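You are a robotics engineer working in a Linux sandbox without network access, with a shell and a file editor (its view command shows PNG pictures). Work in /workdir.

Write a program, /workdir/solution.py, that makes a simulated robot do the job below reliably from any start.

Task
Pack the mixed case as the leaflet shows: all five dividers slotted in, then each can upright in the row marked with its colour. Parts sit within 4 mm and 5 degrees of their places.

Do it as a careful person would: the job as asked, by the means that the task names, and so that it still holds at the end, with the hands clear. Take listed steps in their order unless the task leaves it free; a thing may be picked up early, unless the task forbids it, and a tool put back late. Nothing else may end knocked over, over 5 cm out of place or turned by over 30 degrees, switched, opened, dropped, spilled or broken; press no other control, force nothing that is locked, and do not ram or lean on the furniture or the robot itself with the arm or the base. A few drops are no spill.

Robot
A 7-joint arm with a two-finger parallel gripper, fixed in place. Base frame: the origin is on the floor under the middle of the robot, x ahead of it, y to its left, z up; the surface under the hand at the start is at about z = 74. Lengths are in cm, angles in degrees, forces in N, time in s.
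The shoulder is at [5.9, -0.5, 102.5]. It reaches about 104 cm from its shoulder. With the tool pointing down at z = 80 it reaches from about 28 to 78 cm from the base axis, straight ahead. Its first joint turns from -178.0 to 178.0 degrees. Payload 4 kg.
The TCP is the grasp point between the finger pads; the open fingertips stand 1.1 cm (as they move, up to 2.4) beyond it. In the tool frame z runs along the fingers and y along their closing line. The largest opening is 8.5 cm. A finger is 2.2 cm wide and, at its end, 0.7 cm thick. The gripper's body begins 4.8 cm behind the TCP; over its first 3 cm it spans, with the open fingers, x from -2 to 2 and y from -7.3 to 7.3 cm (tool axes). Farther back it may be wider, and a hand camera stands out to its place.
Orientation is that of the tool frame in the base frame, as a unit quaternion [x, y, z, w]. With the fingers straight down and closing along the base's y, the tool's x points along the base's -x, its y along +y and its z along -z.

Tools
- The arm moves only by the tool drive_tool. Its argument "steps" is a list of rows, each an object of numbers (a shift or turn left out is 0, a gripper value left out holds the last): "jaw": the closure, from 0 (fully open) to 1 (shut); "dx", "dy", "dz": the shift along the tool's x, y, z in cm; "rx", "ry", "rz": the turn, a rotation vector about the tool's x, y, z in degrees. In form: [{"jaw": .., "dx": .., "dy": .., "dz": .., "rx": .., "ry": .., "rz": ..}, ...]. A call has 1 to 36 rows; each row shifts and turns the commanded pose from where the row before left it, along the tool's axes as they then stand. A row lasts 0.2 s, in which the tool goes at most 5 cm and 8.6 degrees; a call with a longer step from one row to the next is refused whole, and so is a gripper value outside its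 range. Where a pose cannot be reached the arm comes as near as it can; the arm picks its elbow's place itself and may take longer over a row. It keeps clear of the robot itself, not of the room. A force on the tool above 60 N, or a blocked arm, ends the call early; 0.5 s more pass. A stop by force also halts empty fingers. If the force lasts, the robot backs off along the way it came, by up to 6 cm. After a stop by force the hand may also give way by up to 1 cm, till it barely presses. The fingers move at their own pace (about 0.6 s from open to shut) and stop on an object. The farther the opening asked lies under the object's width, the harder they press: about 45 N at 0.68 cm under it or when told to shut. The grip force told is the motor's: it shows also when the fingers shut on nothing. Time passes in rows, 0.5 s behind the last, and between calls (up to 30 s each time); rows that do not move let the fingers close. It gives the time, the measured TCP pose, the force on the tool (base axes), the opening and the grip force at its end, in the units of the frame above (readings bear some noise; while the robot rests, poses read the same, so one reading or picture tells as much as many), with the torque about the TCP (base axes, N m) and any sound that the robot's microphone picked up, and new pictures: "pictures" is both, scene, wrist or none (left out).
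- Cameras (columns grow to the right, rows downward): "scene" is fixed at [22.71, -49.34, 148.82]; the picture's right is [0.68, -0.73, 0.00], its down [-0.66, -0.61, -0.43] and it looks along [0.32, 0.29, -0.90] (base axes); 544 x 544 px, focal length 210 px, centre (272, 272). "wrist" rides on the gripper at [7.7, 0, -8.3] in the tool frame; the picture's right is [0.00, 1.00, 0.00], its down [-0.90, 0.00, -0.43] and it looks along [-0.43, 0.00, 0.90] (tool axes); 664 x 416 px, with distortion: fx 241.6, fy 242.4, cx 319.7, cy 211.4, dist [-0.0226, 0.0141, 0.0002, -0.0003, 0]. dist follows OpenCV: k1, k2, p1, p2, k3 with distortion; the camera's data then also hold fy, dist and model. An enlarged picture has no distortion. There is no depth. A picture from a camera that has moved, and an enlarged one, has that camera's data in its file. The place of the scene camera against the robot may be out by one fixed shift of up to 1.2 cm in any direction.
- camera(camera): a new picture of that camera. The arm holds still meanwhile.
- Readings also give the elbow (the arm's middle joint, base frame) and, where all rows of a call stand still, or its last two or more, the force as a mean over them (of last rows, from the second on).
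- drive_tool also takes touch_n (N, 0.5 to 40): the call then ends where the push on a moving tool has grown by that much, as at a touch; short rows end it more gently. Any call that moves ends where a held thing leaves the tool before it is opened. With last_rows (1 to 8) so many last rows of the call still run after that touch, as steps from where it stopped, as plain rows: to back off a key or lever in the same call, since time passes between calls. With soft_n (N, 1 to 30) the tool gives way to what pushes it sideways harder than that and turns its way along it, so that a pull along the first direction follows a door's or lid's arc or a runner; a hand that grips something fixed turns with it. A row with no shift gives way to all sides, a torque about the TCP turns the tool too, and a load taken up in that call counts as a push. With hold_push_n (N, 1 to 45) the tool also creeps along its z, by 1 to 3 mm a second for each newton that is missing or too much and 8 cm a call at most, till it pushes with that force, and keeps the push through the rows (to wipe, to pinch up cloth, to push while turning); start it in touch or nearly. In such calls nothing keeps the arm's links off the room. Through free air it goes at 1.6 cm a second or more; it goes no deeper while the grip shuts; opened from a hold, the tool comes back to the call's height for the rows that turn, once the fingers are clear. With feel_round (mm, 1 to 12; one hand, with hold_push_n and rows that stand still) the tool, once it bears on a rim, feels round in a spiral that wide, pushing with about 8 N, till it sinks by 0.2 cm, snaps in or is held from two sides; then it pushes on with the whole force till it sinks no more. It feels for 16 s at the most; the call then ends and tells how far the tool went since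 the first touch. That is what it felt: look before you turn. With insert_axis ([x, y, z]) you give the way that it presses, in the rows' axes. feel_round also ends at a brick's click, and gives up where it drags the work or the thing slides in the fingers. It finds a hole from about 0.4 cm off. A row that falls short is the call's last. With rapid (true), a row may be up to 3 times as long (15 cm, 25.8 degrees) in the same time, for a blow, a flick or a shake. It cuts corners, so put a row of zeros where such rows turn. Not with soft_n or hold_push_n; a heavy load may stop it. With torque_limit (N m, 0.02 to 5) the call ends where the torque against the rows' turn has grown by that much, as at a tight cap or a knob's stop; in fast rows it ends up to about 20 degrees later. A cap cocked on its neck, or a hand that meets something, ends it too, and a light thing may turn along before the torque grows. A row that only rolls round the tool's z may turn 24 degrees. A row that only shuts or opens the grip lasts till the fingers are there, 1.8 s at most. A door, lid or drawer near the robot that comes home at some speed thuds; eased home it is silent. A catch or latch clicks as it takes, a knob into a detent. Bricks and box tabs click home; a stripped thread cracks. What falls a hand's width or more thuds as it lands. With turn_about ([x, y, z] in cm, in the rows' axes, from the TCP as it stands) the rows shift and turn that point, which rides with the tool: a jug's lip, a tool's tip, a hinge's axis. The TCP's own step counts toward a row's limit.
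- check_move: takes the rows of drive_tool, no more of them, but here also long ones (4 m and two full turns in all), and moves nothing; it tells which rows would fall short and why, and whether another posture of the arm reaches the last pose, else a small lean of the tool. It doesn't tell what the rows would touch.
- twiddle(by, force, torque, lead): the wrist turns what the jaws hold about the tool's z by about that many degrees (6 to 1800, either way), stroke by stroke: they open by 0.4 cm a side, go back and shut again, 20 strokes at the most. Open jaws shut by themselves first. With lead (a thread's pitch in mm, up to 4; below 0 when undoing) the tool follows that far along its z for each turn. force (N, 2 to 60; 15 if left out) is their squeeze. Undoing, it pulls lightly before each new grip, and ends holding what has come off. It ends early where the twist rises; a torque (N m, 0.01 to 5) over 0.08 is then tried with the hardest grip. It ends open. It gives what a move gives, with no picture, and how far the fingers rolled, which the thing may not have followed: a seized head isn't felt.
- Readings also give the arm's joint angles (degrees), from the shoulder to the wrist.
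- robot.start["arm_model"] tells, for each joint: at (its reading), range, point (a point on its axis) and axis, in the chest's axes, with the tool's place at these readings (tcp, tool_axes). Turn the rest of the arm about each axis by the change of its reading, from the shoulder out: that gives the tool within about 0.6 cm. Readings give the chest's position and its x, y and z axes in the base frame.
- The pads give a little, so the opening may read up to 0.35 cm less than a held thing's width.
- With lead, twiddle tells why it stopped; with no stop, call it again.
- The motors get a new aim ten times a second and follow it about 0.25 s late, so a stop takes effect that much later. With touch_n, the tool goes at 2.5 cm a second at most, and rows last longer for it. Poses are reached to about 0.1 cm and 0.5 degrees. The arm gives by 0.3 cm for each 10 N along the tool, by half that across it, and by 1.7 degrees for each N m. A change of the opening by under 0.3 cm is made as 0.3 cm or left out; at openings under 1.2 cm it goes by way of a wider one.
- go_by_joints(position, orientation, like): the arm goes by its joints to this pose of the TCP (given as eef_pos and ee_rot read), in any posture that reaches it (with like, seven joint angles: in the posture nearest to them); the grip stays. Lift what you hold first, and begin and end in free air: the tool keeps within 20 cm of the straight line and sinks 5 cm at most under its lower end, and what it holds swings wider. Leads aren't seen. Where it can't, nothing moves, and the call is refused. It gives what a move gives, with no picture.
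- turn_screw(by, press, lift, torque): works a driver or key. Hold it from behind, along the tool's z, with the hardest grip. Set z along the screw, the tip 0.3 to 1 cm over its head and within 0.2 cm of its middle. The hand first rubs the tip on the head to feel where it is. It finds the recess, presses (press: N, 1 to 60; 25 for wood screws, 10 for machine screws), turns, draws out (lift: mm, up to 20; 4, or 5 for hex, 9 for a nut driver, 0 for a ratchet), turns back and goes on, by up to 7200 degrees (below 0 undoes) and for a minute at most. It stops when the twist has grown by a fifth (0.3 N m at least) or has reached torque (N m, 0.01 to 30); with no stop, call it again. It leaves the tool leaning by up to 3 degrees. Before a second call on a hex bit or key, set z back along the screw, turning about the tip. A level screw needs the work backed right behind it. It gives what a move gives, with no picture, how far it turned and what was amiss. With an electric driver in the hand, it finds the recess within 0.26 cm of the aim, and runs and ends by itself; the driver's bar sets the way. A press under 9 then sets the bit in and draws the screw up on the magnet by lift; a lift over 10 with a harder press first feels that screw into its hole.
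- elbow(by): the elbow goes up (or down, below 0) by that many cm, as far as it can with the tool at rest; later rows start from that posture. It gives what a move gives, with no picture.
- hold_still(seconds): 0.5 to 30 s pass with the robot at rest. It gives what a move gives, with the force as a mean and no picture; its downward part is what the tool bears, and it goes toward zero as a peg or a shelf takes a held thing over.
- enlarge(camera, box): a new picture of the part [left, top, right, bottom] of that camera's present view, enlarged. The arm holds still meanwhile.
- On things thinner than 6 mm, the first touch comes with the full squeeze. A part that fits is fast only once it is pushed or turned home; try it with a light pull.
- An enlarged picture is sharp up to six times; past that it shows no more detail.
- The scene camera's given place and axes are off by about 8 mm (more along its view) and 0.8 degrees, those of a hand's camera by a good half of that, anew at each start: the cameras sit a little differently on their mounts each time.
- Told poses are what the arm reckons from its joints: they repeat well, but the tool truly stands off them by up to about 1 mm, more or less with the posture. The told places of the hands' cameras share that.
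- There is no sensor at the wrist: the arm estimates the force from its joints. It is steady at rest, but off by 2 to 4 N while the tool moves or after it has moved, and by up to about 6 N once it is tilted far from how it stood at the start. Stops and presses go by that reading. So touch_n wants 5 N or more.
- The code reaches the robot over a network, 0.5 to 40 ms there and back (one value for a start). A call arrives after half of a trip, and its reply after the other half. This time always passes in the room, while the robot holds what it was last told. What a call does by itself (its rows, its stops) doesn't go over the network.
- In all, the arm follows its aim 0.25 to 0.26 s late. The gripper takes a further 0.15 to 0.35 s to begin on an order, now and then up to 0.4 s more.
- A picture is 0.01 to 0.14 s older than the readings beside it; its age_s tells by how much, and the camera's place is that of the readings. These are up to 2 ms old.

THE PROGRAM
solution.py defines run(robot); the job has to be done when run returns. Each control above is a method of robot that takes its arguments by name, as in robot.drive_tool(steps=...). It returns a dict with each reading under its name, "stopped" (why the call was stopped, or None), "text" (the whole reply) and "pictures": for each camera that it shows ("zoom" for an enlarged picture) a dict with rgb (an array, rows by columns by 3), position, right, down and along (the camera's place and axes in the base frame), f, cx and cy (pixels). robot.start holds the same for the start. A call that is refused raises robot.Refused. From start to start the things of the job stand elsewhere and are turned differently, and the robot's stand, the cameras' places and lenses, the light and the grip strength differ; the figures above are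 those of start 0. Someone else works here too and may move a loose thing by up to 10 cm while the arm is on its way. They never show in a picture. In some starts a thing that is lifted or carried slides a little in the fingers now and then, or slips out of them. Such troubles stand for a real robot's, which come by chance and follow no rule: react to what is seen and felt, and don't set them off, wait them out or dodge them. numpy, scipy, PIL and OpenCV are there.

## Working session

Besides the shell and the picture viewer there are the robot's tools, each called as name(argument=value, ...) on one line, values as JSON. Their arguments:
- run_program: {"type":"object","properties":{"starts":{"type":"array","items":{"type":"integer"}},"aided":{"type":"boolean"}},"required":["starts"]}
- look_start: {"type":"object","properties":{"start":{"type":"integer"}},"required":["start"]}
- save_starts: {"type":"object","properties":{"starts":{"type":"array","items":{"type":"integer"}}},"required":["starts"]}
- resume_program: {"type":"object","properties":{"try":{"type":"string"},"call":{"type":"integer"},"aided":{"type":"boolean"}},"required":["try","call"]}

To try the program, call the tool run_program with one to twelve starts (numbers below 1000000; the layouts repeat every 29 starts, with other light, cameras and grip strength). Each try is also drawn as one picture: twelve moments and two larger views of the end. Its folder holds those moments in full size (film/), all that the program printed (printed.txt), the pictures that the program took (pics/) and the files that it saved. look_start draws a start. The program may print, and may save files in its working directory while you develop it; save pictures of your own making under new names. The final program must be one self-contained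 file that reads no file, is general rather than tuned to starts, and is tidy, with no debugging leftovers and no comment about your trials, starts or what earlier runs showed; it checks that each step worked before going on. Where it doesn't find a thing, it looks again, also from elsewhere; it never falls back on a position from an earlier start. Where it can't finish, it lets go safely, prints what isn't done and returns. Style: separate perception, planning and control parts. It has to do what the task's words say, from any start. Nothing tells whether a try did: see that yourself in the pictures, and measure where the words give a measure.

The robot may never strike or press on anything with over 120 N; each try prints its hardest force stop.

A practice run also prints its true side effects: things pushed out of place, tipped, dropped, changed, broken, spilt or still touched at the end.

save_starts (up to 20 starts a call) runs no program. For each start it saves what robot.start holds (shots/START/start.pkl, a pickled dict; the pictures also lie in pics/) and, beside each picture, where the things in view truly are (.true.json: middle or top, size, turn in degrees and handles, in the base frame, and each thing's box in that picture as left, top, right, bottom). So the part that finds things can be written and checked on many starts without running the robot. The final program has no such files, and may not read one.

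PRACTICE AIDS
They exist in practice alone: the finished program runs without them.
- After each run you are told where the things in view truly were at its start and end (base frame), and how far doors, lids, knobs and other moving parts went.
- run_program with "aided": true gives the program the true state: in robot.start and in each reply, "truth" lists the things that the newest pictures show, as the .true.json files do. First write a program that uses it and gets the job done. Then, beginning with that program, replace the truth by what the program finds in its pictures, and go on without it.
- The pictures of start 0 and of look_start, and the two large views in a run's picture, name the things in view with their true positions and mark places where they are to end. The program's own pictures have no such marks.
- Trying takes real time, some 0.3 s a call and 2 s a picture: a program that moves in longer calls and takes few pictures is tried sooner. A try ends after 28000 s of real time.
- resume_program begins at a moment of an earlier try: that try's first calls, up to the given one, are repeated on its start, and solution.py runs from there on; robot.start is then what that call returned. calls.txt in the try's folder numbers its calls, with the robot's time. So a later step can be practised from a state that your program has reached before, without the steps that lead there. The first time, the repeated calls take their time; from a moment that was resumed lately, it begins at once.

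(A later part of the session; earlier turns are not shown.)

```bash
cd /workdir; cat src/00_geometry*; cat src/20_planning*
```

```text
"""Pack a mixed case: two long dividers, three short ones, then the cans row by row.

The file has five parts: geometry (frames, solids, the things of the job), perception
(pictures to poses), planning (grips and paths), control (the arm) and the job itself.
Lengths are in cm and angles in degrees, in the robot's base frame.
"""
import collections
import contextlib
import dataclasses
import functools
import itertools
import math

import cv2
import numpy as np
from scipy import ndimage, optimize, sparse, spatial
from scipy.spatial.transform import Rotation

# =============================================================================
# Geometry
# =============================================================================

X, Y, UP = np.eye(3)
TABLE = 74.0

CASE_HALF = np.array([14.6, 11.0])
CASE_HEIGHT, CASE_WALL, CASE_FLOOR = 7.8, 0.3, 0.4
RIM = TABLE + CASE_HEIGHT
PITCH = 7.2
ROWS = PITCH * np.array([-1.5, -0.5, 0.5, 1.5])
COLUMNS = PITCH * np.array([-1.0, 0.0, 1.0])

DIVIDER_LENGTH = {"long": 28.3, "short": 21.1}
DIVIDER_HEIGHT, DIVIDER_THICKNESS = 7.0, 0.3
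# Where the notches lie along a divider, and whether they open upwards (1) or downwards (-1).
NOTCHES = {"long": ((-7.2, 0.0, 7.2), 1), "short": ((-3.6, 3.6), -1)}
# Places in the case in the leaflet's order: kind, x, y and turn in the case's frame.
DIVIDER_PLACES = [("long", 0.0, -3.6, 0), ("long", 0.0, 3.6, 0), ("short", 0.0, 0.0, 90),
                  ("short", -7.2, 0.0, 90), ("short", 7.2, 0.0, 90)]
SEATED_TOP = TABLE + CASE_FLOOR + DIVIDER_HEIGHT
RACK_SPACING, RACK_LENGTH, RACK_HEIGHT, SLOT_FLOOR = 3.4, 14.0, 2.6, TABLE + 0.8
RACKED_TOP = SLOT_FLOOR + DIVIDER_HEIGHT

CAN_RADIUS, CAN_HEIGHT, LID_RADIUS, NECK_HEIGHT = 3.3, 15.7, 2.7, 1.5
LID = TABLE + CAN_HEIGHT
COLOURS = ["orange", "blue", "red", "black"]

LEAFLET_HALF, LEAFLET_LEAN = np.array([21.0, 14.85]), 30.0

SHOULDER = np.array([6.0, 0.0, 102.5])
UPPER_ARM, FOREARM, WRIST_TO_TCP = 42.1, 31.4, 30.95
WRIST_RANGE = (27.0, 72.3)
MAX_OPENING = 8.5
CAMERA_IN_TOOL, CAMERA_PITCH = np.array([7.7, 0.0, -8.3]), 25.5


def heading(angle):
    return np.array([math.cos(math.radians(angle)), math.sin(math.radians(angle)), 0.0])


def angle_of(vector):
    return math.degrees(math.atan2(vector[1], vector[0]))


def azimuth(point):
    """The direction of a point as seen from the shoulder."""
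    return angle_of(point - SHOULDER)


def wrap(angle, period=360):
    return (angle + period / 2) % period - period / 2


def turn(vector):
    """The rotation matrix of a rotation vector in degrees."""
    return Rotation.from_rotvec(vector, degrees=True).as_matrix()


def norm(vectors):
    return np.linalg.norm(vectors, axis=-1)


def gap(a, b):
    """The level distance between points."""
    return norm(np.asarray(a)[..., :2] - np.asarray(b)[..., :2])


def circle(radius, count, z=0.0):
    angles = np.arange(count) * 2 * np.pi / count
    return np.column_stack([radius * np.cos(angles), radius * np.sin(angles), np.full(count, z)])


def lattice(*axes):
    return np.stack(np.meshgrid(*axes, indexing="ij"), -1).reshape(-1, len(axes)).astype(float)


class Pose:
    """A rigid frame: its origin p and the matrix R of its axes."""

    def __init__(self, p=(0, 0, 0), R=np.eye(3)):
        self.p, self.R = np.array(p, float), np.array(R, float)

    def __matmul__(self, other):
        return Pose(self.p + self.R @ other.p, self.R @ other.R)

    def inverse(self):
        return Pose(-self.p @ self.R, self.R.T)

    def place(self, points):
        return self.p + np.asarray(points) @ self.R.T

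    def local(self, points):
        return (np.asarray(points) - self.p) @ self.R

    def shifted(self, shift):
        return Pose(self.p + shift, self.R)

    def at_height(self, z):
        return Pose([self.p[0], self.p[1], z], self.R)

    @property
    def yaw(self):
        return angle_of(self.R[:, 0])


def angle_between(a, b):
    return math.degrees(math.acos(np.clip((np.trace(a.R.T @ b.R) - 1) / 2, -1, 1)))


def lean_of(pose):
    """How far a tool pose leans from pointing straight down."""
    return math.degrees(math.acos(np.clip(-pose.R[2, 2], -1, 1)))


def turned_about(pose, point, vector):
    """A pose, turned about a point by a rotation vector."""
    return Pose(point, turn(vector)) @ pose.shifted(-point)


def level(x, y, z, yaw=0.0):
    return Pose([x, y, z], turn(yaw * UP))


def tool_down(point, yaw, tilt=0.0):
    """The tool pointing down with its camera towards yaw, the fingers swung that way by tilt."""
    axes = np.column_stack([heading(yaw), heading(yaw - 90), -UP])
    return Pose(point, axes @ turn(tilt * Y))


def over_case(case, point, margin=0.0):
    return bool((np.abs(case.local(point)[:2]) < CASE_HALF + margin).all())


class Box:
    def __init__(self, pose, half, materials=()):
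        self.pose, self.half, self.materials = pose, np.array(half, float), materials
        self.outline = lattice([-1, 1], [-1, 1], [-1, 1]) * self.half

    def distance(self, points):
        beyond = np.abs(self.pose.local(points)) - self.half
        return norm(np.maximum(beyond, 0)) + np.minimum(beyond.max(-1), 0)


class Rack(Box):
    """A block with slots for dividers; its frame lies on the table, with x along the slots."""

    def __init__(self, pose, count):
        super().__init__(pose, [RACK_LENGTH / 2, RACK_SPACING * count / 2, RACK_HEIGHT], ("card",))
        self.count = count

    @property
    def slots(self):
        """Frames on the floors of the slots."""
        offsets = RACK_SPACING * (np.arange(self.count) - (self.count - 1) / 2)
        return [(self.pose @ Pose(offset * Y)).at_height(SLOT_FLOOR) for offset in offsets]

    def holds(self, point):
        return self.distance(np.r_[point[:2], TABLE]) < 0

    def follow(self, line):
        """Move sideways, so that the nearest slot lies under a level frame's x axis."""
        slot = min(self.slots, key=lambda slot: abs(slot.local(line.p)[1]))
        change = level(0, slot.local(line.p)[1], 0, wrap(line.yaw - slot.yaw, 180))
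        self.pose = slot @ change @ slot.inverse() @ self.pose


class Can:
    """A can; its frame lies in the middle of the lid, with z pointing out of it."""

    outline = np.vstack([0 * UP, -CAN_HEIGHT * UP, circle(LID_RADIUS, 12)] + [
        circle(CAN_RADIUS, 12, z) for z in np.linspace(-NECK_HEIGHT, -CAN_HEIGHT, 9)])
    core, girth = lattice([0], [0], np.linspace(-CAN_RADIUS, CAN_RADIUS - CAN_HEIGHT, 5)), CAN_RADIUS

    def __init__(self, colour, pose):
        self.colour, self.pose = colour, pose

    def at(self, pose):
        return Can(self.colour, pose)

    def flipped(self):
        return self.at(self.pose @ Pose(-CAN_HEIGHT * UP, turn(180 * X)))

    @property
    def name(self):
        return f"{self.colour} can"

    @property
    def materials(self):
        return ("orange", "red") if self.colour == "orange" else (self.colour,)

    @property
    def middle(self):
        return self.pose.place(-CAN_HEIGHT / 2 * UP)

    @property
    def standing(self):
        return self.pose.R[2, 2] > 0.99999 and self.pose.p[2] < LID + 1

    def distance(self, points):
        local = self.pose.local(points)
        radius = np.interp(local[..., 2], [-NECK_HEIGHT, 0], [CAN_RADIUS, LID_RADIUS])
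        side = norm(local[..., :2]) - radius
        end = np.abs(local[..., 2] + CAN_HEIGHT / 2) - CAN_HEIGHT / 2
        return np.where((side > 0) & (end > 0), np.hypot(side, end), np.maximum(side, end))


class Divider(Box):
    """A divider; its frame lies in its middle, with x along it and z towards its top edge."""

    def __init__(self, kind, pose):
        super().__init__(pose, [DIVIDER_LENGTH[kind] / 2, DIVIDER_THICKNESS / 2, DIVIDER_HEIGHT / 2], ("card",))
        self.kind, self.name, self.middle = kind, f"{kind} divider", pose.p
        self.outline = lattice(np.linspace(-1, 1, 15), [0], [-1, 0, 1]) * self.half
        self.core, self.girth = self.outline[::2], DIVIDER_THICKNESS / 2

    def at(self, pose):
        return Divider(self.kind, pose)

    def flipped(self):
        return self.at(self.pose @ Pose(R=turn(180 * X)))

    @property
    def top_edge(self):
        return self.pose @ Pose(DIVIDER_HEIGHT / 2 * UP)

    @property
    def standing(self):
        return self.pose.R[2, 2] > 0.9999 and abs(self.top_edge.p[2] - RACKED_TOP) < 0.3


def fingertip(width):
    """How far the fingertips stand beyond the TCP at an opening."""
    return math.sqrt(5.75 ** 2 - (width / 2 - 0.55) ** 2) - 3.3


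def finger_links(width):
    """The corners of the links of the finger on the +y side, in the tool frame."""
    tip, pad = fingertip(width), width / 2
    stations = [(1.1, pad, pad + 0.7, tip), (1.1, pad, pad + 1.35, tip - 0.7),
                (1.1, pad, pad + 1.35, tip - 3.7), (1.5, pad, pad + 3.2, tip - 4.3),
                (1.5, 2.0, 6.25 + 0.09 * width, -6.3 - 0.3 * width)]
    sections = [lattice([-x, x], [inner, outer], [z]) for x, inner, outer, z in stations]
    return list(zip(sections, sections[1:]))


# =============================================================================
# Planning
# =============================================================================

class Place:
    """Where one part belongs: the part in the case's frame, and whether it is there."""

    def __init__(self, part):
        self.part, self.done = part, False

    def thing(self, case):
        return self.part.at(case @ self.part.pose)


class World:
    """What is known about the things on the table."""

    def __init__(self):
        self.case = self.leaflet = None
        self.racks, self.loose = [], []
        self.places = [Place(Divider(kind, level(x, y, SEATED_TOP - DIVIDER_HEIGHT / 2, yaw)))
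                       for kind, x, y, yaw in DIVIDER_PLACES]
        self.footprints = np.zeros((0, 2))
        self.attempts = []  # the tool poses at which a grip has been tried

    def add_cells(self, labels):
        for colour, column in itertools.product(COLOURS, COLUMNS):
            self.places.append(Place(Can(colour, level(ROWS[labels.index(colour)], column, LID + CASE_FLOOR))))

    def packed(self, kind=object):
        """The parts that are in their places, in the case's frame."""
        return [place.part for place in self.places if place.done and isinstance(place.part, kind)]

    def unpacked(self, known=()):
        """One part for each of the job that is neither packed nor among the known things."""
        parts = [place.part for place in self.places[:len(DIVIDER_PLACES)]]
        parts += [Can(colour, Pose()) for colour in COLOURS for _ in COLUMNS]
        for thing in self.packed() + list(known):
            parts = [part for part in parts if part.name != thing.name] + [
                part for part in parts if part.name == thing.name][1:]
        return parts

    def strays(self):
        """The loose things that do not stand on the table or in a rack."""
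        return [thing for thing in self.loose if not thing.standing or over_case(self.case, thing.middle)]

    def note_racks(self):
        """Put a rack under standing dividers that have none yet, in place of one that has been moved."""
        for kind in DIVIDER_LENGTH:
            poses = [thing.pose for thing in self.loose if thing.name == f"{kind} divider" and thing.standing]
            if not all(any(rack.holds(pose.p) for rack in self.racks) for pose in poses):
                rack = Rack(Pose(np.mean([pose.p for pose in poses], 0), poses[0].R).at_height(TABLE), len(poses))
                self.racks = [rack] + [other for other in self.racks if gap(other.pose.p, rack.pose.p) > 14]

    def case_solids(self):
        (x, y), z, wall = CASE_HALF, CASE_HEIGHT / 2, CASE_WALL / 2
        boxes = [((0, 0, TABLE), (x, y, CASE_FLOOR))]
        for side in (-1, 1):
            boxes += [((side * (x - wall), 0, TABLE + z), (wall, y, z)),
                      ((0, side * (y - wall), TABLE + z), (x, wall, z)),
                      ((side * (x + 0.5), 0, RIM - 0.8), (0.5, 5, 0.6))]
        return [Box(self.case @ Pose(middle), half) for middle, half in boxes]

    def solids(self, without=None):
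        fixed = self.case_solids() + self.racks + [self.leaflet] * bool(self.leaflet)
        return (fixed + [place.thing(self.case) for place in self.places if place.done]
                + [thing for thing in self.loose if thing is not without])

    def note_table(self):
        """Remember where things stand: the table reaches at least that far."""
        standing = [thing for thing in self.loose if isinstance(thing, Can) and thing.standing]
        points = [solid.pose.place(solid.outline)[:, :2] for solid in standing + self.case_solids()[:1]]
        points = np.vstack([self.footprints] + points)
        self.footprints = points[spatial.ConvexHull(points).vertices]

    def table_margin(self, points):
        """How far level points surely lie inside the table's edge."""
        sides = spatial.ConvexHull(self.footprints).equations
        return -(points[..., :2] @ sides[:, :2].T + sides[:, 2]).max(-1)

    def table_area(self, step):
        return Area(self.footprints.min(0) - 25, self.footprints.max(0) + 25, step)


# ---- The arm's reach and the hand's room -------------------------------------

def wrist_of(pose):
    return pose.p - WRIST_TO_TCP * pose.R[:, 2]


def swing_and_yaw(pose):
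    """The tool's lean from straight down as a rotation vector, and its yaw counted from the arm's plane."""
    axis = np.cross(-UP, pose.R[:, 2])
    swing = axis / max(norm(axis), 1e-9) * lean_of(pose)
    plane = azimuth(wrist_of(pose))
    return swing, plane + wrap(angle_of(turn(-swing) @ pose.R[:, 0]) - plane)


def blend(a, b, fractions):
    """Poses between two tool poses, turning the way round that the wrist can follow."""
    (swing_a, yaw_a), (swing_b, yaw_b) = swing_and_yaw(a), swing_and_yaw(b)
    return [Pose(a.p + f * (b.p - a.p),
                 turn(swing_a + f * (swing_b - swing_a)) @ tool_down(a.p, yaw_a + f * (yaw_b - yaw_a)).R)
            for f in fractions]


def reachable(pose, slack=0.0):
    """Whether the arm, elbow up, takes a tool pose well away from its joints' limits and a straight wrist."""
    arm = wrist_of(pose) - SHOULDER
    length = norm(arm)
    if not WRIST_RANGE[0] + slack <= length <= WRIST_RANGE[1] or norm(arm[:2]) < 18 + slack:
        return False
    drop = math.degrees(math.acos((length ** 2 + FOREARM ** 2 - UPPER_ARM ** 2) / (2 * length * FOREARM)))
    forearm = turn(drop * heading(angle_of(arm) + 90)) @ arm / length
    bend = math.degrees(math.acos(np.clip(forearm @ pose.R[:, 2], -1, 1)))
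    swing, yaw = swing_and_yaw(pose)
    return 22 + 2 * slack < bend < 110 and abs(yaw - angle_of(arm)) < 140 - 0.3 * norm(swing)


def within_reach(pose):
    """The pose, drawn towards the robot as far as the arm's length demands."""
    arm = wrist_of(pose) - SHOULDER
    excess = norm(arm[:2]) - math.sqrt(max(WRIST_RANGE[1] ** 2 - arm[2] ** 2, 0)) + 0.01
    return pose.shifted(-max(excess, 0) * heading(angle_of(arm)))
< truncated lines 390-581 >
...range(count)
    near = np.where(steps * count > 7, np.ceil(3 / steps), 0).astype(int)
    heights = heights[rows, np.clip(columns, near, count - 1 - near)]
    heights = np.maximum(heights, np.maximum(first * (columns <= near), last * (columns >= count - 1 - near)))
    heights = ndimage.maximum_filter1d(heights, 3)
    apart = np.abs(columns[:, None] - columns)
    return (heights[:, None] - 2.5 * np.maximum(steps[..., None], 0.2) * apart).max(-1)


def corner_first(divider):
    """A divider's pose in a slot, tipped in its own plane so that one end of its lowest edge leads."""
    normal = divider.pose.R[:, 1]
    along, points = np.cross(normal, UP), divider.pose.place(divider.outline)
    half = min(((points - divider.middle) @ along).max(), RACK_LENGTH / 2)
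    corner = np.r_[divider.middle[:2], SLOT_FLOOR] + half * along
    return turned_about(divider.pose, corner, math.degrees(math.atan(0.6 / half)) * normal)


def jiggle(goal, divider):
    """Tool poses that circle while a divider, even one that has slid, passes the rim and finds its guides."""
    heights = np.arange(10.4, 6.2, -0.05)
    shifts = np.resize(circle(1, 6), (len(heights), 3)) * [0.3, 0.15, 0] + np.outer(heights, UP)
    return [goal.shifted(divider.R @ shift) for shift in shifts] + [goal.shifted(6.0 * UP)]


# ---- Grips -------------------------------------------------------------------

MAX_LEAN = 63.0


@dataclasses.dataclass
class Grip:
    """A way to hold a thing: the tool's pose in the thing's frame, and the openings on it and round it."""
    pose: Pose
    width: float
    opening: float
    release: float
    cost: float
    squeeze: float = 0.0  # the opening to ask for
    raising: Pose = Pose()  # how the closing fingers turn the thing, in its own frame
    grazing: bool = False  # whether the fingertips go down onto what the thing lies on

    def taken(self, thing):
        return thing.at(thing.pose @ self.raising)

    def on(self, thing):
        return thing.pose @ self.raising @ self.pose


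def backed_off(pose, distance):
    return pose @ Pose(-distance * UP)


def fits_hand(thing, pose):
    """Whether a thing stays clear of the palm and the camera with the tool at a pose in its frame."""
    x, _, z = pose.local(thing.outline).T
    return not ((z < -4.4) & (np.abs(x) < 2.6) | (z < -7.5) & (np.abs(x - 2.2) < 8.4)).any()


def can_grips(can):
    """Grips round the body: near the lid if the can is upright, else as near its middle as may be."""
    width, yaws = 2 * CAN_RADIUS, range(0, 360, 15)
    if can.pose.R[2, 2] > 0.85:
        return [Grip(tool_down(-3.1 * UP, yaw, tilt), width, MAX_OPENING, 7.6, 0.05 * abs(tilt))
                for tilt in (0, 12, 24, 36, 46, -12, -22) for yaw in yaws]
    grips = []
    for depth, tilt in itertools.product((3.1, 4.2, 5.5, CAN_HEIGHT / 2, 10.2, 11.5, 12.6), range(-170, 181, 10)):
        poses = [backed_off(tool_down(-depth * UP, yaw, tilt), 0.5) for yaw in yaws]
        if fits_hand(can, poses[0]):
            grips += [Grip(pose, width, MAX_OPENING, 7.6, 0.2 * abs(depth - CAN_HEIGHT / 2) + 2 * abs(aside),
                           raising=Pose(aside * pose.R[:, 1])) for pose in poses for aside in (0, -0.55, 0.55)]
    return grips


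def face_pose(offset, height, yaw, tilt):
    return backed_off(tool_down([offset, 0, height], yaw, tilt), fingertip(DIVIDER_THICKNESS))


def top_grips():
    """Grips on a standing divider's faces; those at the middle, deep and straight, are best."""
    stances = itertools.product((0, -2, 2, -4, 4, -7.2, 7.2), (3.0, 2.2), (0, 180), (0, -15, 15, -30, 30))
    return [Grip(face_pose(offset, DIVIDER_HEIGHT / 2 - depth, yaw, tilt), DIVIDER_THICKNESS, 2.0, 2.0,
                 0.3 * abs(offset) + 0.04 * abs(tilt) + (3.0 - depth)) for offset, depth, yaw, tilt in stances]


def face_grips(divider):
    """Grips on a fallen divider's faces from all round, also such that raise it about its lower edge."""
    stances = itertools.product(np.linspace(-1, 1, 11) * (divider.half[0] - 1.4), (-1.3, 0, 1.3), (0, 180),
                                range(-180, 180, 15))
    poses = [(pose, stance[0]) for stance in stances for pose in [face_pose(*stance)] if fits_hand(divider, pose)]
    grips = []
    for side, angle in [(1, 0), *itertools.product((-1, 1), (-24, -12, 12, 24))]:
        hinge = Pose(side * DIVIDER_HEIGHT / 2 * UP)
        raising = hinge @ Pose(R=turn(angle * X)) @ hinge.inverse()
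        swing = DIVIDER_HEIGHT * math.sin(math.radians(abs(angle)))
        if angle == 0 or (side * divider.pose.R[2, 2] < 0.1 and divider.pose.R[2] @ raising.p > 0.2 * swing):
            opening = min(2.4 + 2 * swing, MAX_OPENING)
            grips += [Grip(pose, DIVIDER_THICKNESS, opening, 2.0, 0.1 * abs(offset) + 0.06 * abs(angle), raising=raising)
                      for pose, offset in poses]
    return grips


def edge_grips(divider):
    """Light grips across a fallen divider's two long edges, between its notches."""
    stances = [(1.5, tilt) for tilt in (0, -20, 20, -35, 35, -45, 45, -55, 55)] + [(0.7, 0), (0.15, 0)]
    offsets = [offset for offset in 1.8 * np.arange(-7, 8) if abs(offset) < divider.half[0] - 1.3
               and np.abs(offset - np.array(NOTCHES[divider.kind][0])).min() > 1.7]
    grips = []
    for face, offset, yaw, (depth, tilt) in itertools.product((-90, 90), offsets, (0, 180), stances):
        pose = Pose(R=turn(face * X)) @ backed_off(tool_down(offset * X, yaw, tilt), fingertip(DIVIDER_HEIGHT) - depth)
        grazing = depth < DIVIDER_THICKNESS
        if fits_hand(divider, pose) and not (grazing and abs(divider.pose.R[2, 1]) < 0.99):
            grips.append(Grip(pose, DIVIDER_HEIGHT, MAX_OPENING, 8.0, 0.15 * abs(offset) + 2.5 - depth,
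                              squeeze=DIVIDER_HEIGHT - 0.4, grazing=grazing))
    return grips


def grips_for(thing):
    if isinstance(thing, Can):
        grips = can_grips(thing)
    else:
        grips = top_grips() if thing.standing else face_grips(thing) + edge_grips(thing)
    return [grip for grip in grips if lean_of(grip.on(thing)) < MAX_LEAN]


# ---- Moves -------------------------------------------------------------------

@dataclasses.dataclass
class Target:
    """A pose in which to put a thing down."""
    pose: Pose
    cost: float = 0.0
    yaws: range = None  # for a can: the turns about its axis that the tool may have there
    focus: np.ndarray = None  # a point that the camera had best be near
    rack: Rack = None  # the rack in whose slot it lies

    def poses(self, grip):
        if self.yaws is None:
            return [self.pose]
        return [self.pose @ level(0, 0, 0, yaw - angle_of(grip.pose.R[:, 1]) - 90) for yaw in self.yaws]


@dataclasses.dataclass
class Move:
    """A thing, a grip for it, the target to bring it to and its exact pose there."""
    thing: object
    grip: Grip
    target: Target
    pose: Pose


def crowding(obstacles, pose, widths, least):
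    """A cost for having the hand at a pose and bringing it there; infinite without the least room."""
    if not all(map(reachable, (pose, pose.shifted(3 * UP), within_reach(backed_off(pose, STAND_OFF))))):
        return np.inf
    room = 3.0
    for distance, width in [(0, width) for width in widths] + [(d, widths[0]) for d in (2.5, 5, 9)]:
        room = min(room, obstacles.room(backed_off(pose, distance).place(hand_points(width))))
        if room < least:
            return np.inf
    stretch = norm(wrist_of(pose) + 10 * UP - SHOULDER) - WRIST_RANGE[1]
    return 2 * max(0.0, 1.2 - room) + 0.4 * max(0.0, stretch) + 0.06 * max(0.0, lean_of(pose) - 46)


def choose_target(obstacles, tool, grip, targets):
    """The least cost at which a grip can put its thing into one of the targets, that target and the pose."""
    options, yaw = [], swing_and_yaw(tool)[1]
    for target in targets:
        for pose in target.poses(grip):
            goal = pose @ grip.pose
            if lean_of(goal) < MAX_LEAN:
                aside = 0 if target.focus is None else gap(goal.place(CAMERA_IN_TOOL), target.focus)
                options.append((target.cost + 0.04 * aside + 0.003 * abs(swing_and_yaw(goal)[1] - yaw), target, pose))
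    best = np.inf, None, None
    for cost, target, pose in sorted(options, key=lambda option: option[0]):
        if cost < best[0]:
            cost += crowding(obstacles, pose @ grip.pose, (grip.release, grip.width), 0.3)
            best = (cost, target, pose) if cost < best[0] else best
    return best


class Planner:
    """Plans the moves of one thing among all the others."""

    def __init__(self, world, thing):
        self.world, self.thing = world, thing
        self.solids = world.solids(without=thing)
        self.obstacles, self.relief = Obstacles(self.solids), Relief(self.solids, CARRY_MARGIN)
        self.others = [other for other in world.loose if other is not thing]

    def picks(self, thing):
        """The grips that the hand has room for, with their costs, best first; those tried before cost more."""
        least, picks = 0.45 if thing.standing else 0.2, []
        for grip in grips_for(thing):
            tool = grip.on(thing)
            cost = crowding(self.obstacles, backed_off(tool, 0.8 * grip.grazing), (grip.opening, grip.width), least)
            if cost < np.inf:
                tries = sum(norm(tool.p - other.p) < 1.5 and angle_between(tool, other) < 22
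                            for other in self.world.attempts)
                picks.append((grip.cost + cost + 0.7 * tries ** 2, grip))
        return sorted(picks, key=lambda pick: pick[0])

    def is_free(self, target):
        """Whether no loose thing lies in a target or above it."""
        points = np.vstack([target.pose.place(self.thing.outline) + rise * UP for rise in (0, 1.5, 3, 6, 9)])
        least = 0.1 if isinstance(self.thing, Can) else 0.8
        return all(other.distance(points).min() > least for other in self.others)

    def move(self, thing, picks, targets):
        """The best way to bring the thing from a pose into one of the targets, or None."""
        targets, best = list(filter(self.is_free, targets)), (np.inf, None)
        for cost, grip in picks if targets else []:
            if cost + min(target.cost for target in targets) >= best[0] - 0.3:
                break
            extra, target, pose = choose_target(self.obstacles, grip.on(thing), grip, targets)
            if cost + extra < best[0] and plan_carry(self.world, self.relief, grip.taken(thing), grip, pose):
                best = cost + extra, Move(thing, grip, target, pose)
        return best[1]

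    def first_of(self, thing, picks, targets, goes_on):
        """The best move to a target from which the thing can go on, or None."""
        for _ in range(5):
            move = self.move(thing, picks, targets)
            if move is None or goes_on(thing.at(move.pose)):
                return move
            targets = [target for target in targets if target is not move.target]
        return None

    def packing(self, place, thing=None):
        """The move into a place, or None."""
        thing, pose = thing or self.thing, place.thing(self.world.case).pose
        if isinstance(thing, Can):
            targets = [Target(pose, yaws=range(45, 360, 90), focus=self.world.case.p)]
        else:
            targets = [Target(pose @ level(0, 0, 0, yaw)) for yaw in (0, 180)]
        return self.move(thing, self.picks(thing), targets)

    def regripping(self, place):
        """A move of a standing can to a spot from which it can go into a place, or None."""
        return self.first_of(self.thing, self.picks(self.thing), self.standing_spots(),
                             lambda can: self.packing(place, can))

    def righting(self, thing=None, stages=None):
        """The first move on the way to having a fallen thing stand again, or None."""
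        thing = thing or self.thing
        if stages is None and isinstance(thing, Can):
            stages = [self.standing_spots(), self.lying_spots()]
        elif stages is None:
            stages = [self.slots(on_end=False), self.slots(on_end=True), self.rests_on_case()]
        picks = self.picks(thing)
        for rank, targets in enumerate(stages):
            move = self.first_of(thing, picks, targets, lambda after: rank == 0 or self.righting(after, stages[:rank]))
            if move:
                return move
        return None

    def free_spots(self, radius):
        """A few spread out spots with a free radius round them and their costs; near and roomy ones first."""
        grid = self.world.table_area(1.5).points(TABLE).reshape(-1, 3)
        grid = grid[self.world.table_margin(grid) > CAN_RADIUS, :2]
        tight, roomy = (Relief(self.solids, margin).lowest(grid, np.zeros((1, 3))) <= TABLE
                        for margin in (radius, radius + 3))
        costs = 0.04 * gap(grid, self.thing.middle) + 0.01 * gap(grid, self.world.case.p) + 1.0 * ~roomy
        spots = []
        for k in np.argsort(costs):
            if tight[k] and len(spots) < 10 and all(gap(grid[k], spot) > 7 for spot, _ in spots):
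                spots.append((grid[k], costs[k]))
        return spots

    def standing_spots(self):
        return [Target(level(*spot, LID), cost, range(0, 360, 30)) for spot, cost in self.free_spots(CAN_RADIUS + 1.5)]

    def lying_spots(self):
        lying = Pose(CAN_HEIGHT / 2 * X, turn(90 * Y))
        return [Target(level(*spot, TABLE + CAN_RADIUS, yaw) @ lying, cost, range(0, 360, 180))
                for spot, cost in self.free_spots(CAN_HEIGHT / 2 + 1.5)[:4] for yaw in range(0, 360, 45)]

    def slots(self, on_end):
        """The poses of a divider in the racks' slots, upright or standing on either end."""
        if on_end:
            stances = [Pose(self.thing.half[0] * UP, turn(angle * Y)) for angle in (-90, 90)]
        else:
            stances = [Pose(DIVIDER_HEIGHT / 2 * UP)]
        fixed = Obstacles([solid for solid in self.solids if not isinstance(solid, Rack)])
        targets = [Target(slot @ level(shift, 0, 0, yaw) @ stance, 0.2 * abs(shift), rack=rack)
                   for rack in self.world.racks for slot in rack.slots
                   for shift, yaw, stance in itertools.product((0, -2.5, 2.5), (0, 180), stances)]
        return [target for target in targets if fixed.room(target.pose.place(self.thing.outline) + UP) > 1.0]

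    def rests_on_case(self):
        """The poses of a divider lying flat across the case: on its rim, or a short one on the long ones."""
        short = self.thing.kind == "short"
        if short and not all(place.done for place in self.world.places[:2]):
            return []
        stances = itertools.product((0, -PITCH, PITCH), (-1, 1) if short else (0,), (90, 270), (-90, 90))
        return [Target(self.world.case @ level(x, y, RIM + DIVIDER_THICKNESS / 2, yaw) @ Pose(R=turn(face * X)),
                       0.03 * abs(x)) for x, y, yaw, face in stances]
```

```bash
cd /workdir; sed -n 125,325p src/20_planning.py
```

```text
    excess = norm(arm[:2]) - math.sqrt(max(WRIST_RANGE[1] ** 2 - arm[2] ** 2, 0)) + 0.01
    return pose.shifted(-max(excess, 0) * heading(angle_of(arm)))


def viewpoint(eye, target, yaw):
    """A tool pose that puts the camera near the eye point, facing the target, turned near a yaw."""
    for pull, pitch in itertools.product((0, -4, 4, -8, 8, -12, 12, 16, 20, 24, 28, 32), (18, 5)):
        place = eye - pull * heading(azimuth(eye))
        sight = (target - place) / norm(target - place)
        axis = np.cross(-UP, sight)
        swing = turn(axis / max(norm(axis), 1e-9) * math.degrees(math.acos(-sight[2])))
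        for change in sorted(range(-180, 180, 15), key=abs):
            axes = swing @ tool_down(place, yaw + change, pitch).R
            pose = Pose(place - axes @ CAMERA_IN_TOOL, axes)
            if reachable(pose, 8) and lean_of(pose) < 50:
                return pose
    return None


def box_points(*spans):
    """Points on the surface of a box that is given by its spans along x, y and z."""
    points = lattice(*(np.linspace(low, high, math.ceil((high - low) / 1.8) + 1) for low, high in spans))
    return points[(np.isclose(points, np.min(spans, 1)) | np.isclose(points, np.max(spans, 1))).any(1)]


@functools.lru_cache(None)
def hand_points(width):
    """Points on the fingers, the gripper's body, the camera and the wrist, in the tool frame."""
    finger = np.vstack([np.linspace(a, b, math.ceil(norm(b - a).max() / 0.7) + 1).reshape(-1, 3)
                        for a, b in finger_links(width)])
    finger = np.unique(np.vstack([finger, finger * [0, 1, 1]]).round(2), axis=0)
    parts = [finger, finger * [1, -1, 1],
             box_points((-2, 2), (-3.6, 3.6), (-8, -4.8)), box_points((-5.4, -2), (-2, 2), (-12, -8.5)),
             box_points((6.3, 9.8), (-1.6, 1.6), (-12, -8.2)), box_points((2, 8.2), (-5.2, 5.2), (-17, -14))]
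    parts += [circle(4.2 if z > -14 else 4.9, 12, z) for z in np.arange(-10.3, -37, -3.2)]
    return np.vstack(parts)


class Obstacles:
    """Measures the room between points and the table or a set of solids."""

    def __init__(self, solids):
        self.solids = solids
        corners = [solid.pose.place(solid.outline) for solid in solids]
        self.low, self.high = np.array([c.min(0) - 3 for c in corners]), np.array([c.max(0) + 3 for c in corners])

    def room(self, points):
        """The least distance, up to 3 cm."""
        least = min(3.0, points[:, 2].min() - TABLE)
        points = points[points[:, 2] < self.high[:, 2].max()]
        if len(points):
            for k in np.flatnonzero(((self.low < points.max(0)) & (self.high > points.min(0))).all(1)):
                least = min(least, self.solids[k].distance(points).min())
        return least


class Relief:
    """The height of what stands on the table, widened by a margin."""

    def __init__(self, solids, margin):
        self.area = Area((-20, -110), (125, 110), 0.5)
        self.heights = np.full(self.area.shape, TABLE, np.float32)
        for solid in solids:
            corners = solid.pose.place(solid.outline)
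            low, high = self.cells(corners.min(0) - 0.5), self.cells(corners.max(0) + 1)
            xs, ys = self.area.xs[low[0]:high[0]], self.area.ys[low[1]:high[1]]
            zs = np.arange(corners[:, 2].max(), corners[:, 2].min() - 0.5, -0.5)
            inside = solid.distance(lattice(xs, ys, zs)).reshape(len(xs), len(ys), len(zs)) < 0.25
            patch = self.heights[low[0]:high[0], low[1]:high[1]]
            np.maximum(patch, (inside * zs).max(-1), out=patch, casting="unsafe")
        size = 2 * round(margin / self.area.step) + 1
        self.heights = cv2.dilate(self.heights, cv2.getStructuringElement(cv2.MORPH_ELLIPSE, (size, size)))

    def cells(self, points):
        cells = np.round((points[..., :2] - self.area.low) / self.area.step).astype(int)
        return np.clip(cells, 0, np.array(self.area.shape) - 1)

    def lowest(self, places, offsets):
        """How low origins at level places may go before one of the offset points touches."""
        cells = self.cells(places[..., None, :2] + offsets[..., :2])
        return (self.heights[cells[..., 0], cells[..., 1]] - offsets[..., 2]).max(-1)


# ---- Paths -------------------------------------------------------------------

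HEADROOM, CARRY_MARGIN = 2.5, 1.0
MAX_SLIDE = 5.3
STAND_OFF = 9.0


def plan_transit(world, start, goal):
    """Tool poses from start to goal: up, across above every can, and down."""
    relief = Relief(world.solids() if world.case else [], 3.0)
    poses = blend(start, goal, np.linspace(0, 1, 24))
    offsets = np.array([hand_points(MAX_OPENING) @ pose.R.T for pose in poses])
    height = max(relief.lowest(np.array([pose.p for pose in poses]), offsets).max(),
                 LID + CASE_FLOOR - offsets[..., 2].min()) + HEADROOM
    return [within_reach(pose.at_height(max(pose.p[2], height))) for pose in poses] + [goal]


def above_things(world, pose):
    """The tool pose, raised as far as the open hand needs to stay clear of all things."""
    relief = Relief(world.solids() if world.case else [], 2.0)
    lowest = relief.lowest(pose.p, hand_points(MAX_OPENING) @ pose.R.T) + HEADROOM
    return within_reach(pose.at_height(max(pose.p[2], lowest)))


def outermost(points, count):
    """A well spread selection of points, beginning with the one farthest along the tool."""
    chosen = [points[:, 2].argmax()]
    distances = norm(points - points[chosen[0]])
    while len(chosen) < count:
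        chosen.append(distances.argmax())
        distances = np.minimum(distances, norm(points - points[chosen[-1]]))
    return points[chosen]


def lifted(world, thing, grip):
    """The tool's pose with the held thing raised clear of the table, its rack or the case."""
    bottom = thing.pose.place(thing.outline)[:, 2].min()
    if over_case(world.case, thing.middle, 1.0):
        support = RIM
    else:
        support = TABLE + RACK_HEIGHT * isinstance(thing, Divider)
    return (thing.pose @ grip.pose).shifted(max(support + MAX_SLIDE - bottom, 0) * UP)


def drop_risk(world, places, drops):
    """What it costs to carry a thing for 1 cm at places, as far above the table as given."""
    return 1 + 8 * ramp(drops, 6.5, 12) + 0.7 * np.maximum(drops - 12, 0) + 12 * ramp(world.table_margin(places), 3, -2)


def safest_route(world, relief, offsets, bottom, start, goal):
    """Level points from start to goal along which the offset points can stay low and over the table."""
    area = world.table_area(1.0)
    places = area.points(TABLE)
    risks = drop_risk(world, places, relief.lowest(places, offsets) + bottom - TABLE)
    risks = (risks + ndimage.gaussian_filter(risks, 1.5)).ravel()
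    cells = lattice(*map(range, area.shape)).astype(int)
    edges = []
    for step in ((1, 0), (0, 1), (1, 1), (1, -1), (2, 1), (2, -1), (1, 2), (1, -2)):
        first = np.flatnonzero(((cells + step >= 0) & (cells + step < area.shape)).all(1))
        second = first + step[0] * area.shape[1] + step[1]
        edges.append([math.hypot(*step) * (risks[first] + risks[second]), first, second])
    weights, first, second = np.hstack(edges)
    graph = sparse.csr_array((weights, (first.astype(np.int32), second.astype(np.int32))), (len(cells),) * 2)
    ends = [gap(places, point).argmin() for point in (start, goal)]
    previous = sparse.csgraph.dijkstra(graph, False, ends[1], return_predecessors=True)[1]
    route = ends[:1]
    while route[-1] != ends[1]:
        route.append(previous[route[-1]])
    route = ndimage.gaussian_filter1d(places.reshape(-1, 3)[route, :2], 1.0, axis=0, mode="nearest")
    return np.vstack([start[:2], route[2:-2], goal[:2]])


def plan_carry(world, relief, thing, grip, target):
    """Tool poses that bring a thing over a target pose and keep it low on the way, or None."""
    start, goal = lifted(world, thing, grip), lifted(world, thing.at(target), grip)
    load, hand = grip.pose.local(thing.outline), hand_points(round(grip.width, 1))
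    points = np.vstack([load, outermost(hand[hand[:, 2] > -18], 70), outermost(hand[hand[:, 2] <= -18], 20)])
    headroom = np.outer(np.where(np.arange(len(points)) < len(load), MAX_SLIDE, HEADROOM), UP)
    routes = [np.array([start.p[:2], goal.p[:2]])]
    routes += [safest_route(world, relief, points @ pose.R.T - headroom, (load @ pose.R[2]).min(), start.p, goal.p)
               for pose in (start, goal)]
    fractions = np.linspace(0, 1, 81)
    places, lengths = [], []
    for route in routes:
        run = np.r_[0, np.cumsum(gap(route[1:], route[:-1]) + 1e-6)]
        places.append(np.column_stack([np.interp(fractions * run[-1], run, side) for side in route.T]))
        lengths.append(run[-1])
    places, steps = np.array(places), np.array(lengths)[:, None] * fractions[1]
    best = (np.inf, None, None)
    for timing in ((0.1, 0.85), (0.6, 0.95), (0.05, 0.4)):
        poses = blend(start, goal, ramp(fractions, *timing))
        offsets = np.array([points @ pose.R.T for pose in poses])
        heights = ease_heights(relief.lowest(places, offsets - headroom), steps, start.p[2], goal.p[2])
        drops = heights + offsets[:, :len(load), 2].min(1) - TABLE
        costs = (steps * drop_risk(world, places, drops)).sum(1)
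        costs += 4 * (np.abs(np.diff(heights)).sum(1) + heights[:, [0, -1]].sum(1))
        for k in np.flatnonzero(costs < best[0]):
            path = [Pose([*place, height], pose.R) for place, height, pose in zip(places[k], heights[k], poses)]
            if costs[k] < best[0] and all(map(reachable, path[::4])):
                best = costs[k], path
    return best[1]


def ease_heights(heights, steps, first, last):
    """Height profiles that climb before they must and sink after they may.

    Within 3 cm of its ends a path keeps the height that it has just outside, for there
    the room was measured exactly, without the relief's margin.
    """
    count = heights.shape[1]
    rows, columns = np.arange(len(heights))[:, None], np.arange(count)
    near = np.where(steps * count > 7, np.ceil(3 / steps), 0).astype(int)
    heights = heights[rows, np.clip(columns, near, count - 1 - near)]
    heights = np.maximum(heights, np.maximum(first * (columns <= near), last * (columns >= count - 1 - near)))
    heights = ndimage.maximum_filter1d(heights, 3)
    apart = np.abs(columns[:, None] - columns)
    return (heights[:, None] - 2.5 * np.maximum(steps[..., None], 0.2) * apart).max(-1)
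```

```bash
cd /workdir; cat src/30_control.py; cat dev/t24.py
```

```text
# =============================================================================
# Control
# =============================================================================

class Trouble(Exception):
    """A step did not go as planned, so the table needs a new look."""


def between(a, b, fraction):
    change = Rotation.from_matrix(a.R.T @ b.R).as_rotvec(degrees=True)
    return Pose(a.p + fraction * (b.p - a.p), a.R @ turn(fraction * change))


def waypoints(path, step):
    """Evenly spaced poses along a path of tool poses, a step's length apart at the most."""
    shares = [max(norm(b.p - a.p) / step, angle_between(a, b) / 7.0, 1e-6) for a, b in zip(path, path[1:])]
    run = np.r_[0, np.cumsum(shares)]
    marks = np.linspace(0, run[-1], math.ceil(run[-1]) + 1)[1:]
    legs = np.minimum(np.searchsorted(run, marks), len(shares)) - 1
    return [between(path[k], path[k + 1], (mark - run[k]) / shares[k]) for k, mark in zip(legs, marks)]


def row(a, b):
    """The row that takes the tool from one pose to another."""
    change = a.inverse() @ b
    values = np.r_[change.p, Rotation.from_matrix(change.R).as_rotvec(degrees=True)]
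    return dict(zip(("dx", "dy", "dz", "rx", "ry", "rz"), values.tolist()))


class Arm:
    """Moves the arm, keeps its latest readings and watches what it holds."""

    def __init__(self, robot):
        self.robot, self.camera = robot, Camera()
        self.held = self.grip = None
        self.read(robot.start)

    @property
    def load(self):
        """The outline of what the fingers hold, in the tool frame."""
        return self.grip.pose.local(self.held.outline) if self.held else np.zeros((0, 3))

    def carried(self):
        """The held thing where it now is."""
        return self.held.at(self.pose @ self.grip.pose.inverse())

    def read(self, reply):
        self.pose = Pose(reply["eef_pos"], Rotation.from_quat(reply["ee_rot"]).as_matrix())
        self.width, self.joints, self.elbow = reply["width"], reply["joint angles"], np.array(reply["elbow"])
        return reply["stopped"]

    def look(self):
        picture = self.robot.camera(camera="wrist")["pictures"]["wrist"]
        return View(picture, self.camera, self.pose, self.width, self.pose.place(self.load))

    def drive(self, poses, step, **options):
        """Follow the poses and give the reason if the robot stopped on the way."""
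        for _ in range(12):
            path = waypoints([self.pose, *poses], step)
            rows = [row(a, b) for a, b in zip([self.pose] + path, path[:36])]
            stopped = self.read(self.robot.drive_tool(steps=rows, **options))
            log("   at", self.pose.p, "err", self.pose.p - poses[-1].p, round(angle_between(self.pose, poses[-1]), 1), "w", self.width, (stopped or "")[:60])  # dev
            slid = "left the tool" in (stopped or "")
            if self.held:
                self.check_hold(slid)
            if slid:
                poses = path[np.argmin([norm(pose.p - self.pose.p) + angle_between(pose, self.pose) for pose in path]):]
            elif stopped or len(path) <= 36:
                return stopped
            else:
                poses = path[36:]
        return "the way was not followed to its end"

    def check_hold(self, slid):
        """Notice if the held thing is gone, or if a can has slid so far that it hangs by its neck."""
        thing, grip = self.held, self.grip
        if slid:
            self.read(self.robot.hold_still(seconds=0.5))
            log("   alarm", self.width)  # dev
        if self.width < 0.5 * grip.width or self.width < grip.squeeze + 0.08:
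            self.held = self.grip = None
            raise Trouble(f"the {thing.name} slipped out of the fingers")
        if isinstance(thing, Can) and self.width < grip.width - 0.4:
            neck = fingertip(self.width) - NECK_HEIGHT / 2
            self.grip = dataclasses.replace(grip, pose=grip.pose.at_height(neck), width=self.width)

    def near(self, pose, distance, angle):
        return norm(self.pose.p - pose.p) < distance and angle_between(self.pose, pose) < angle

    def move(self, poses, step=4.0):
        """Follow poses through free air."""
        stopped = self.drive(poses, step)
        if not stopped and not self.near(poses[-1], 0.4, 1.5):
            stopped = self.drive(poses[-1:], step)
        if not self.near(poses[-1], 1.0, 3.0):
            raise Trouble(f"the arm did not arrive ({stopped or 'out of reach'})")

    def settle(self, pose):
        """Trim the tool's pose as finely as the arm allows."""
        for _ in range(2):
            if not self.near(pose, 0.08, 0.3):
                self.move([pose])

    def feel(self, poses, step=0.5):
        """Follow poses slowly until something is touched; gives how far short of the last the tool stopped."""
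        self.drive(poses, step, touch_n=8.0)
        return norm(self.pose.p - poses[-1].p)

    def rise(self, height):
        return self.drive([within_reach(self.pose.at_height(max(self.pose.p[2], height)))], 4.5)

    def jump(self, pose):
        """Rise and go by the joints to a pose in free air, with the elbow up and the wrist far from its limits."""
        self.rise(112)
        plane = azimuth(wrist_of(pose))
        posture = [plane, 30, 0, 50, 0, 100, swing_and_yaw(pose)[1] - plane]
        with contextlib.suppress(self.robot.Refused):
            self.read(self.robot.go_by_joints(position=pose.p.tolist(), like=[float(q) for q in posture],
                                              orientation=Rotation.from_matrix(pose.R).as_quat().tolist()))

    def lift_elbow(self):
        """Bring the elbow back up if it has drifted aside."""
        if abs((self.elbow - SHOULDER) @ heading(azimuth(wrist_of(self.pose)) + 90)) > 14:
            with contextlib.suppress(self.robot.Refused):
                self.read(self.robot.elbow(by=30))

    def untwist(self):
        """Take a new posture if the wrist or the shoulder has turned over."""
        plane = azimuth(wrist_of(self.pose))
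        if self.joints[5] < 0 or abs(self.joints[0] - plane) > 85:
            log("   untwist", self.joints)  # dev
            self.jump(tool_down(SHOULDER + 48 * heading(plane) + 12 * UP, plane))
        self.lift_elbow()

    def set_jaws(self, width):
        self.read(self.robot.drive_tool(steps=[{"jaw": 1 - width / MAX_OPENING}]))

    def open(self, width):
        self.held = self.grip = None
        if abs(self.width - width) > 0.25:
            self.set_jaws(width)

    def take(self, thing, grip):
        """Shut the fingers and tell whether they stopped on the thing's width."""
        self.set_jaws(grip.squeeze)
        log("   grip", self.width)  # dev
        if abs(self.width - grip.width) > min(0.4, 0.7 * grip.width) or self.width < grip.squeeze + 0.08:
            return False
        error = grip.on(thing).inverse() @ self.pose
        between_pads = Pose(error.p * [1, 0, 1], turn(Rotation.from_matrix(error.R).as_rotvec(degrees=True) * Y))
        pose = grip.pose if grip.grazing else grip.pose @ between_pads
        self.held, self.grip = thing, dataclasses.replace(grip, pose=pose)
        return True
"""Offline: plan the whole job on recorded layouts; grips, leans and the risky length of each carry."""
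from data import *
def first_world(run):
    D=json.load(open(run+'/data.json')); w,cam=load_world([d for d in D if d.get('note')=='survey'][0])
    T=[t for d in D if d.get('truth') for t in d['truth'] if 'div' in t['name']][:0]
    l=[l for l in open(run+'/log.txt') if ' labels ' in l]
    w.add_cells(eval(l[0].split('labels')[1].rsplit(']',1)[0]+']') if l else COLOURS); return w
def job(w,paths=None):
    out=[]; tot=0
    for pl in w.places:
        things=[t for t in w.loose if t.name==pl.part.name]
        things.sort(key=(lambda t:gap(t.middle,w.case.p)) if isinstance(pl.part,Divider) else (lambda t:-gap(t.middle,SHOULDER)))
        m=next(filter(None,(Planner(w,t).packing(pl) for t in things)),None)
        if not m: out.append('NONE'); continue
        w.loose.remove(m.thing); P=plan_carry(w,Relief(w.solids(),CARRY_MARGIN),m.thing,m.grip,m.pose); pl.done=True
        load=m.grip.pose.local(m.thing.outline); h=np.array([p.place(load)[:,2].min()-TABLE for p in P]); s=norm(np.diff([p.p for p in P],axis=0))
        if paths is not None: paths.append((np.array([p.p for p in P]),h))
        risky=s[h[1:]>8.6].sum(); tot+=risky*isinstance(pl.part,Can)
        out.append('%s%d/%d h%d'%('L%d '%lean_of(m.grip.on(m.thing))*(lean_of(m.grip.on(m.thing))>1),risky,s.sum(),h.max()))
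    return out,tot
if __name__=='__main__':
  for run in sorted(sum([glob.glob('/workdir/runs/'+a) for a in sys.argv[1:]],[])):
    t0=time.time(); out,tot=job(first_world(run)); print(run[14:],'%ds'%(time.time()-t0),round(tot),*out,sep='|')
```

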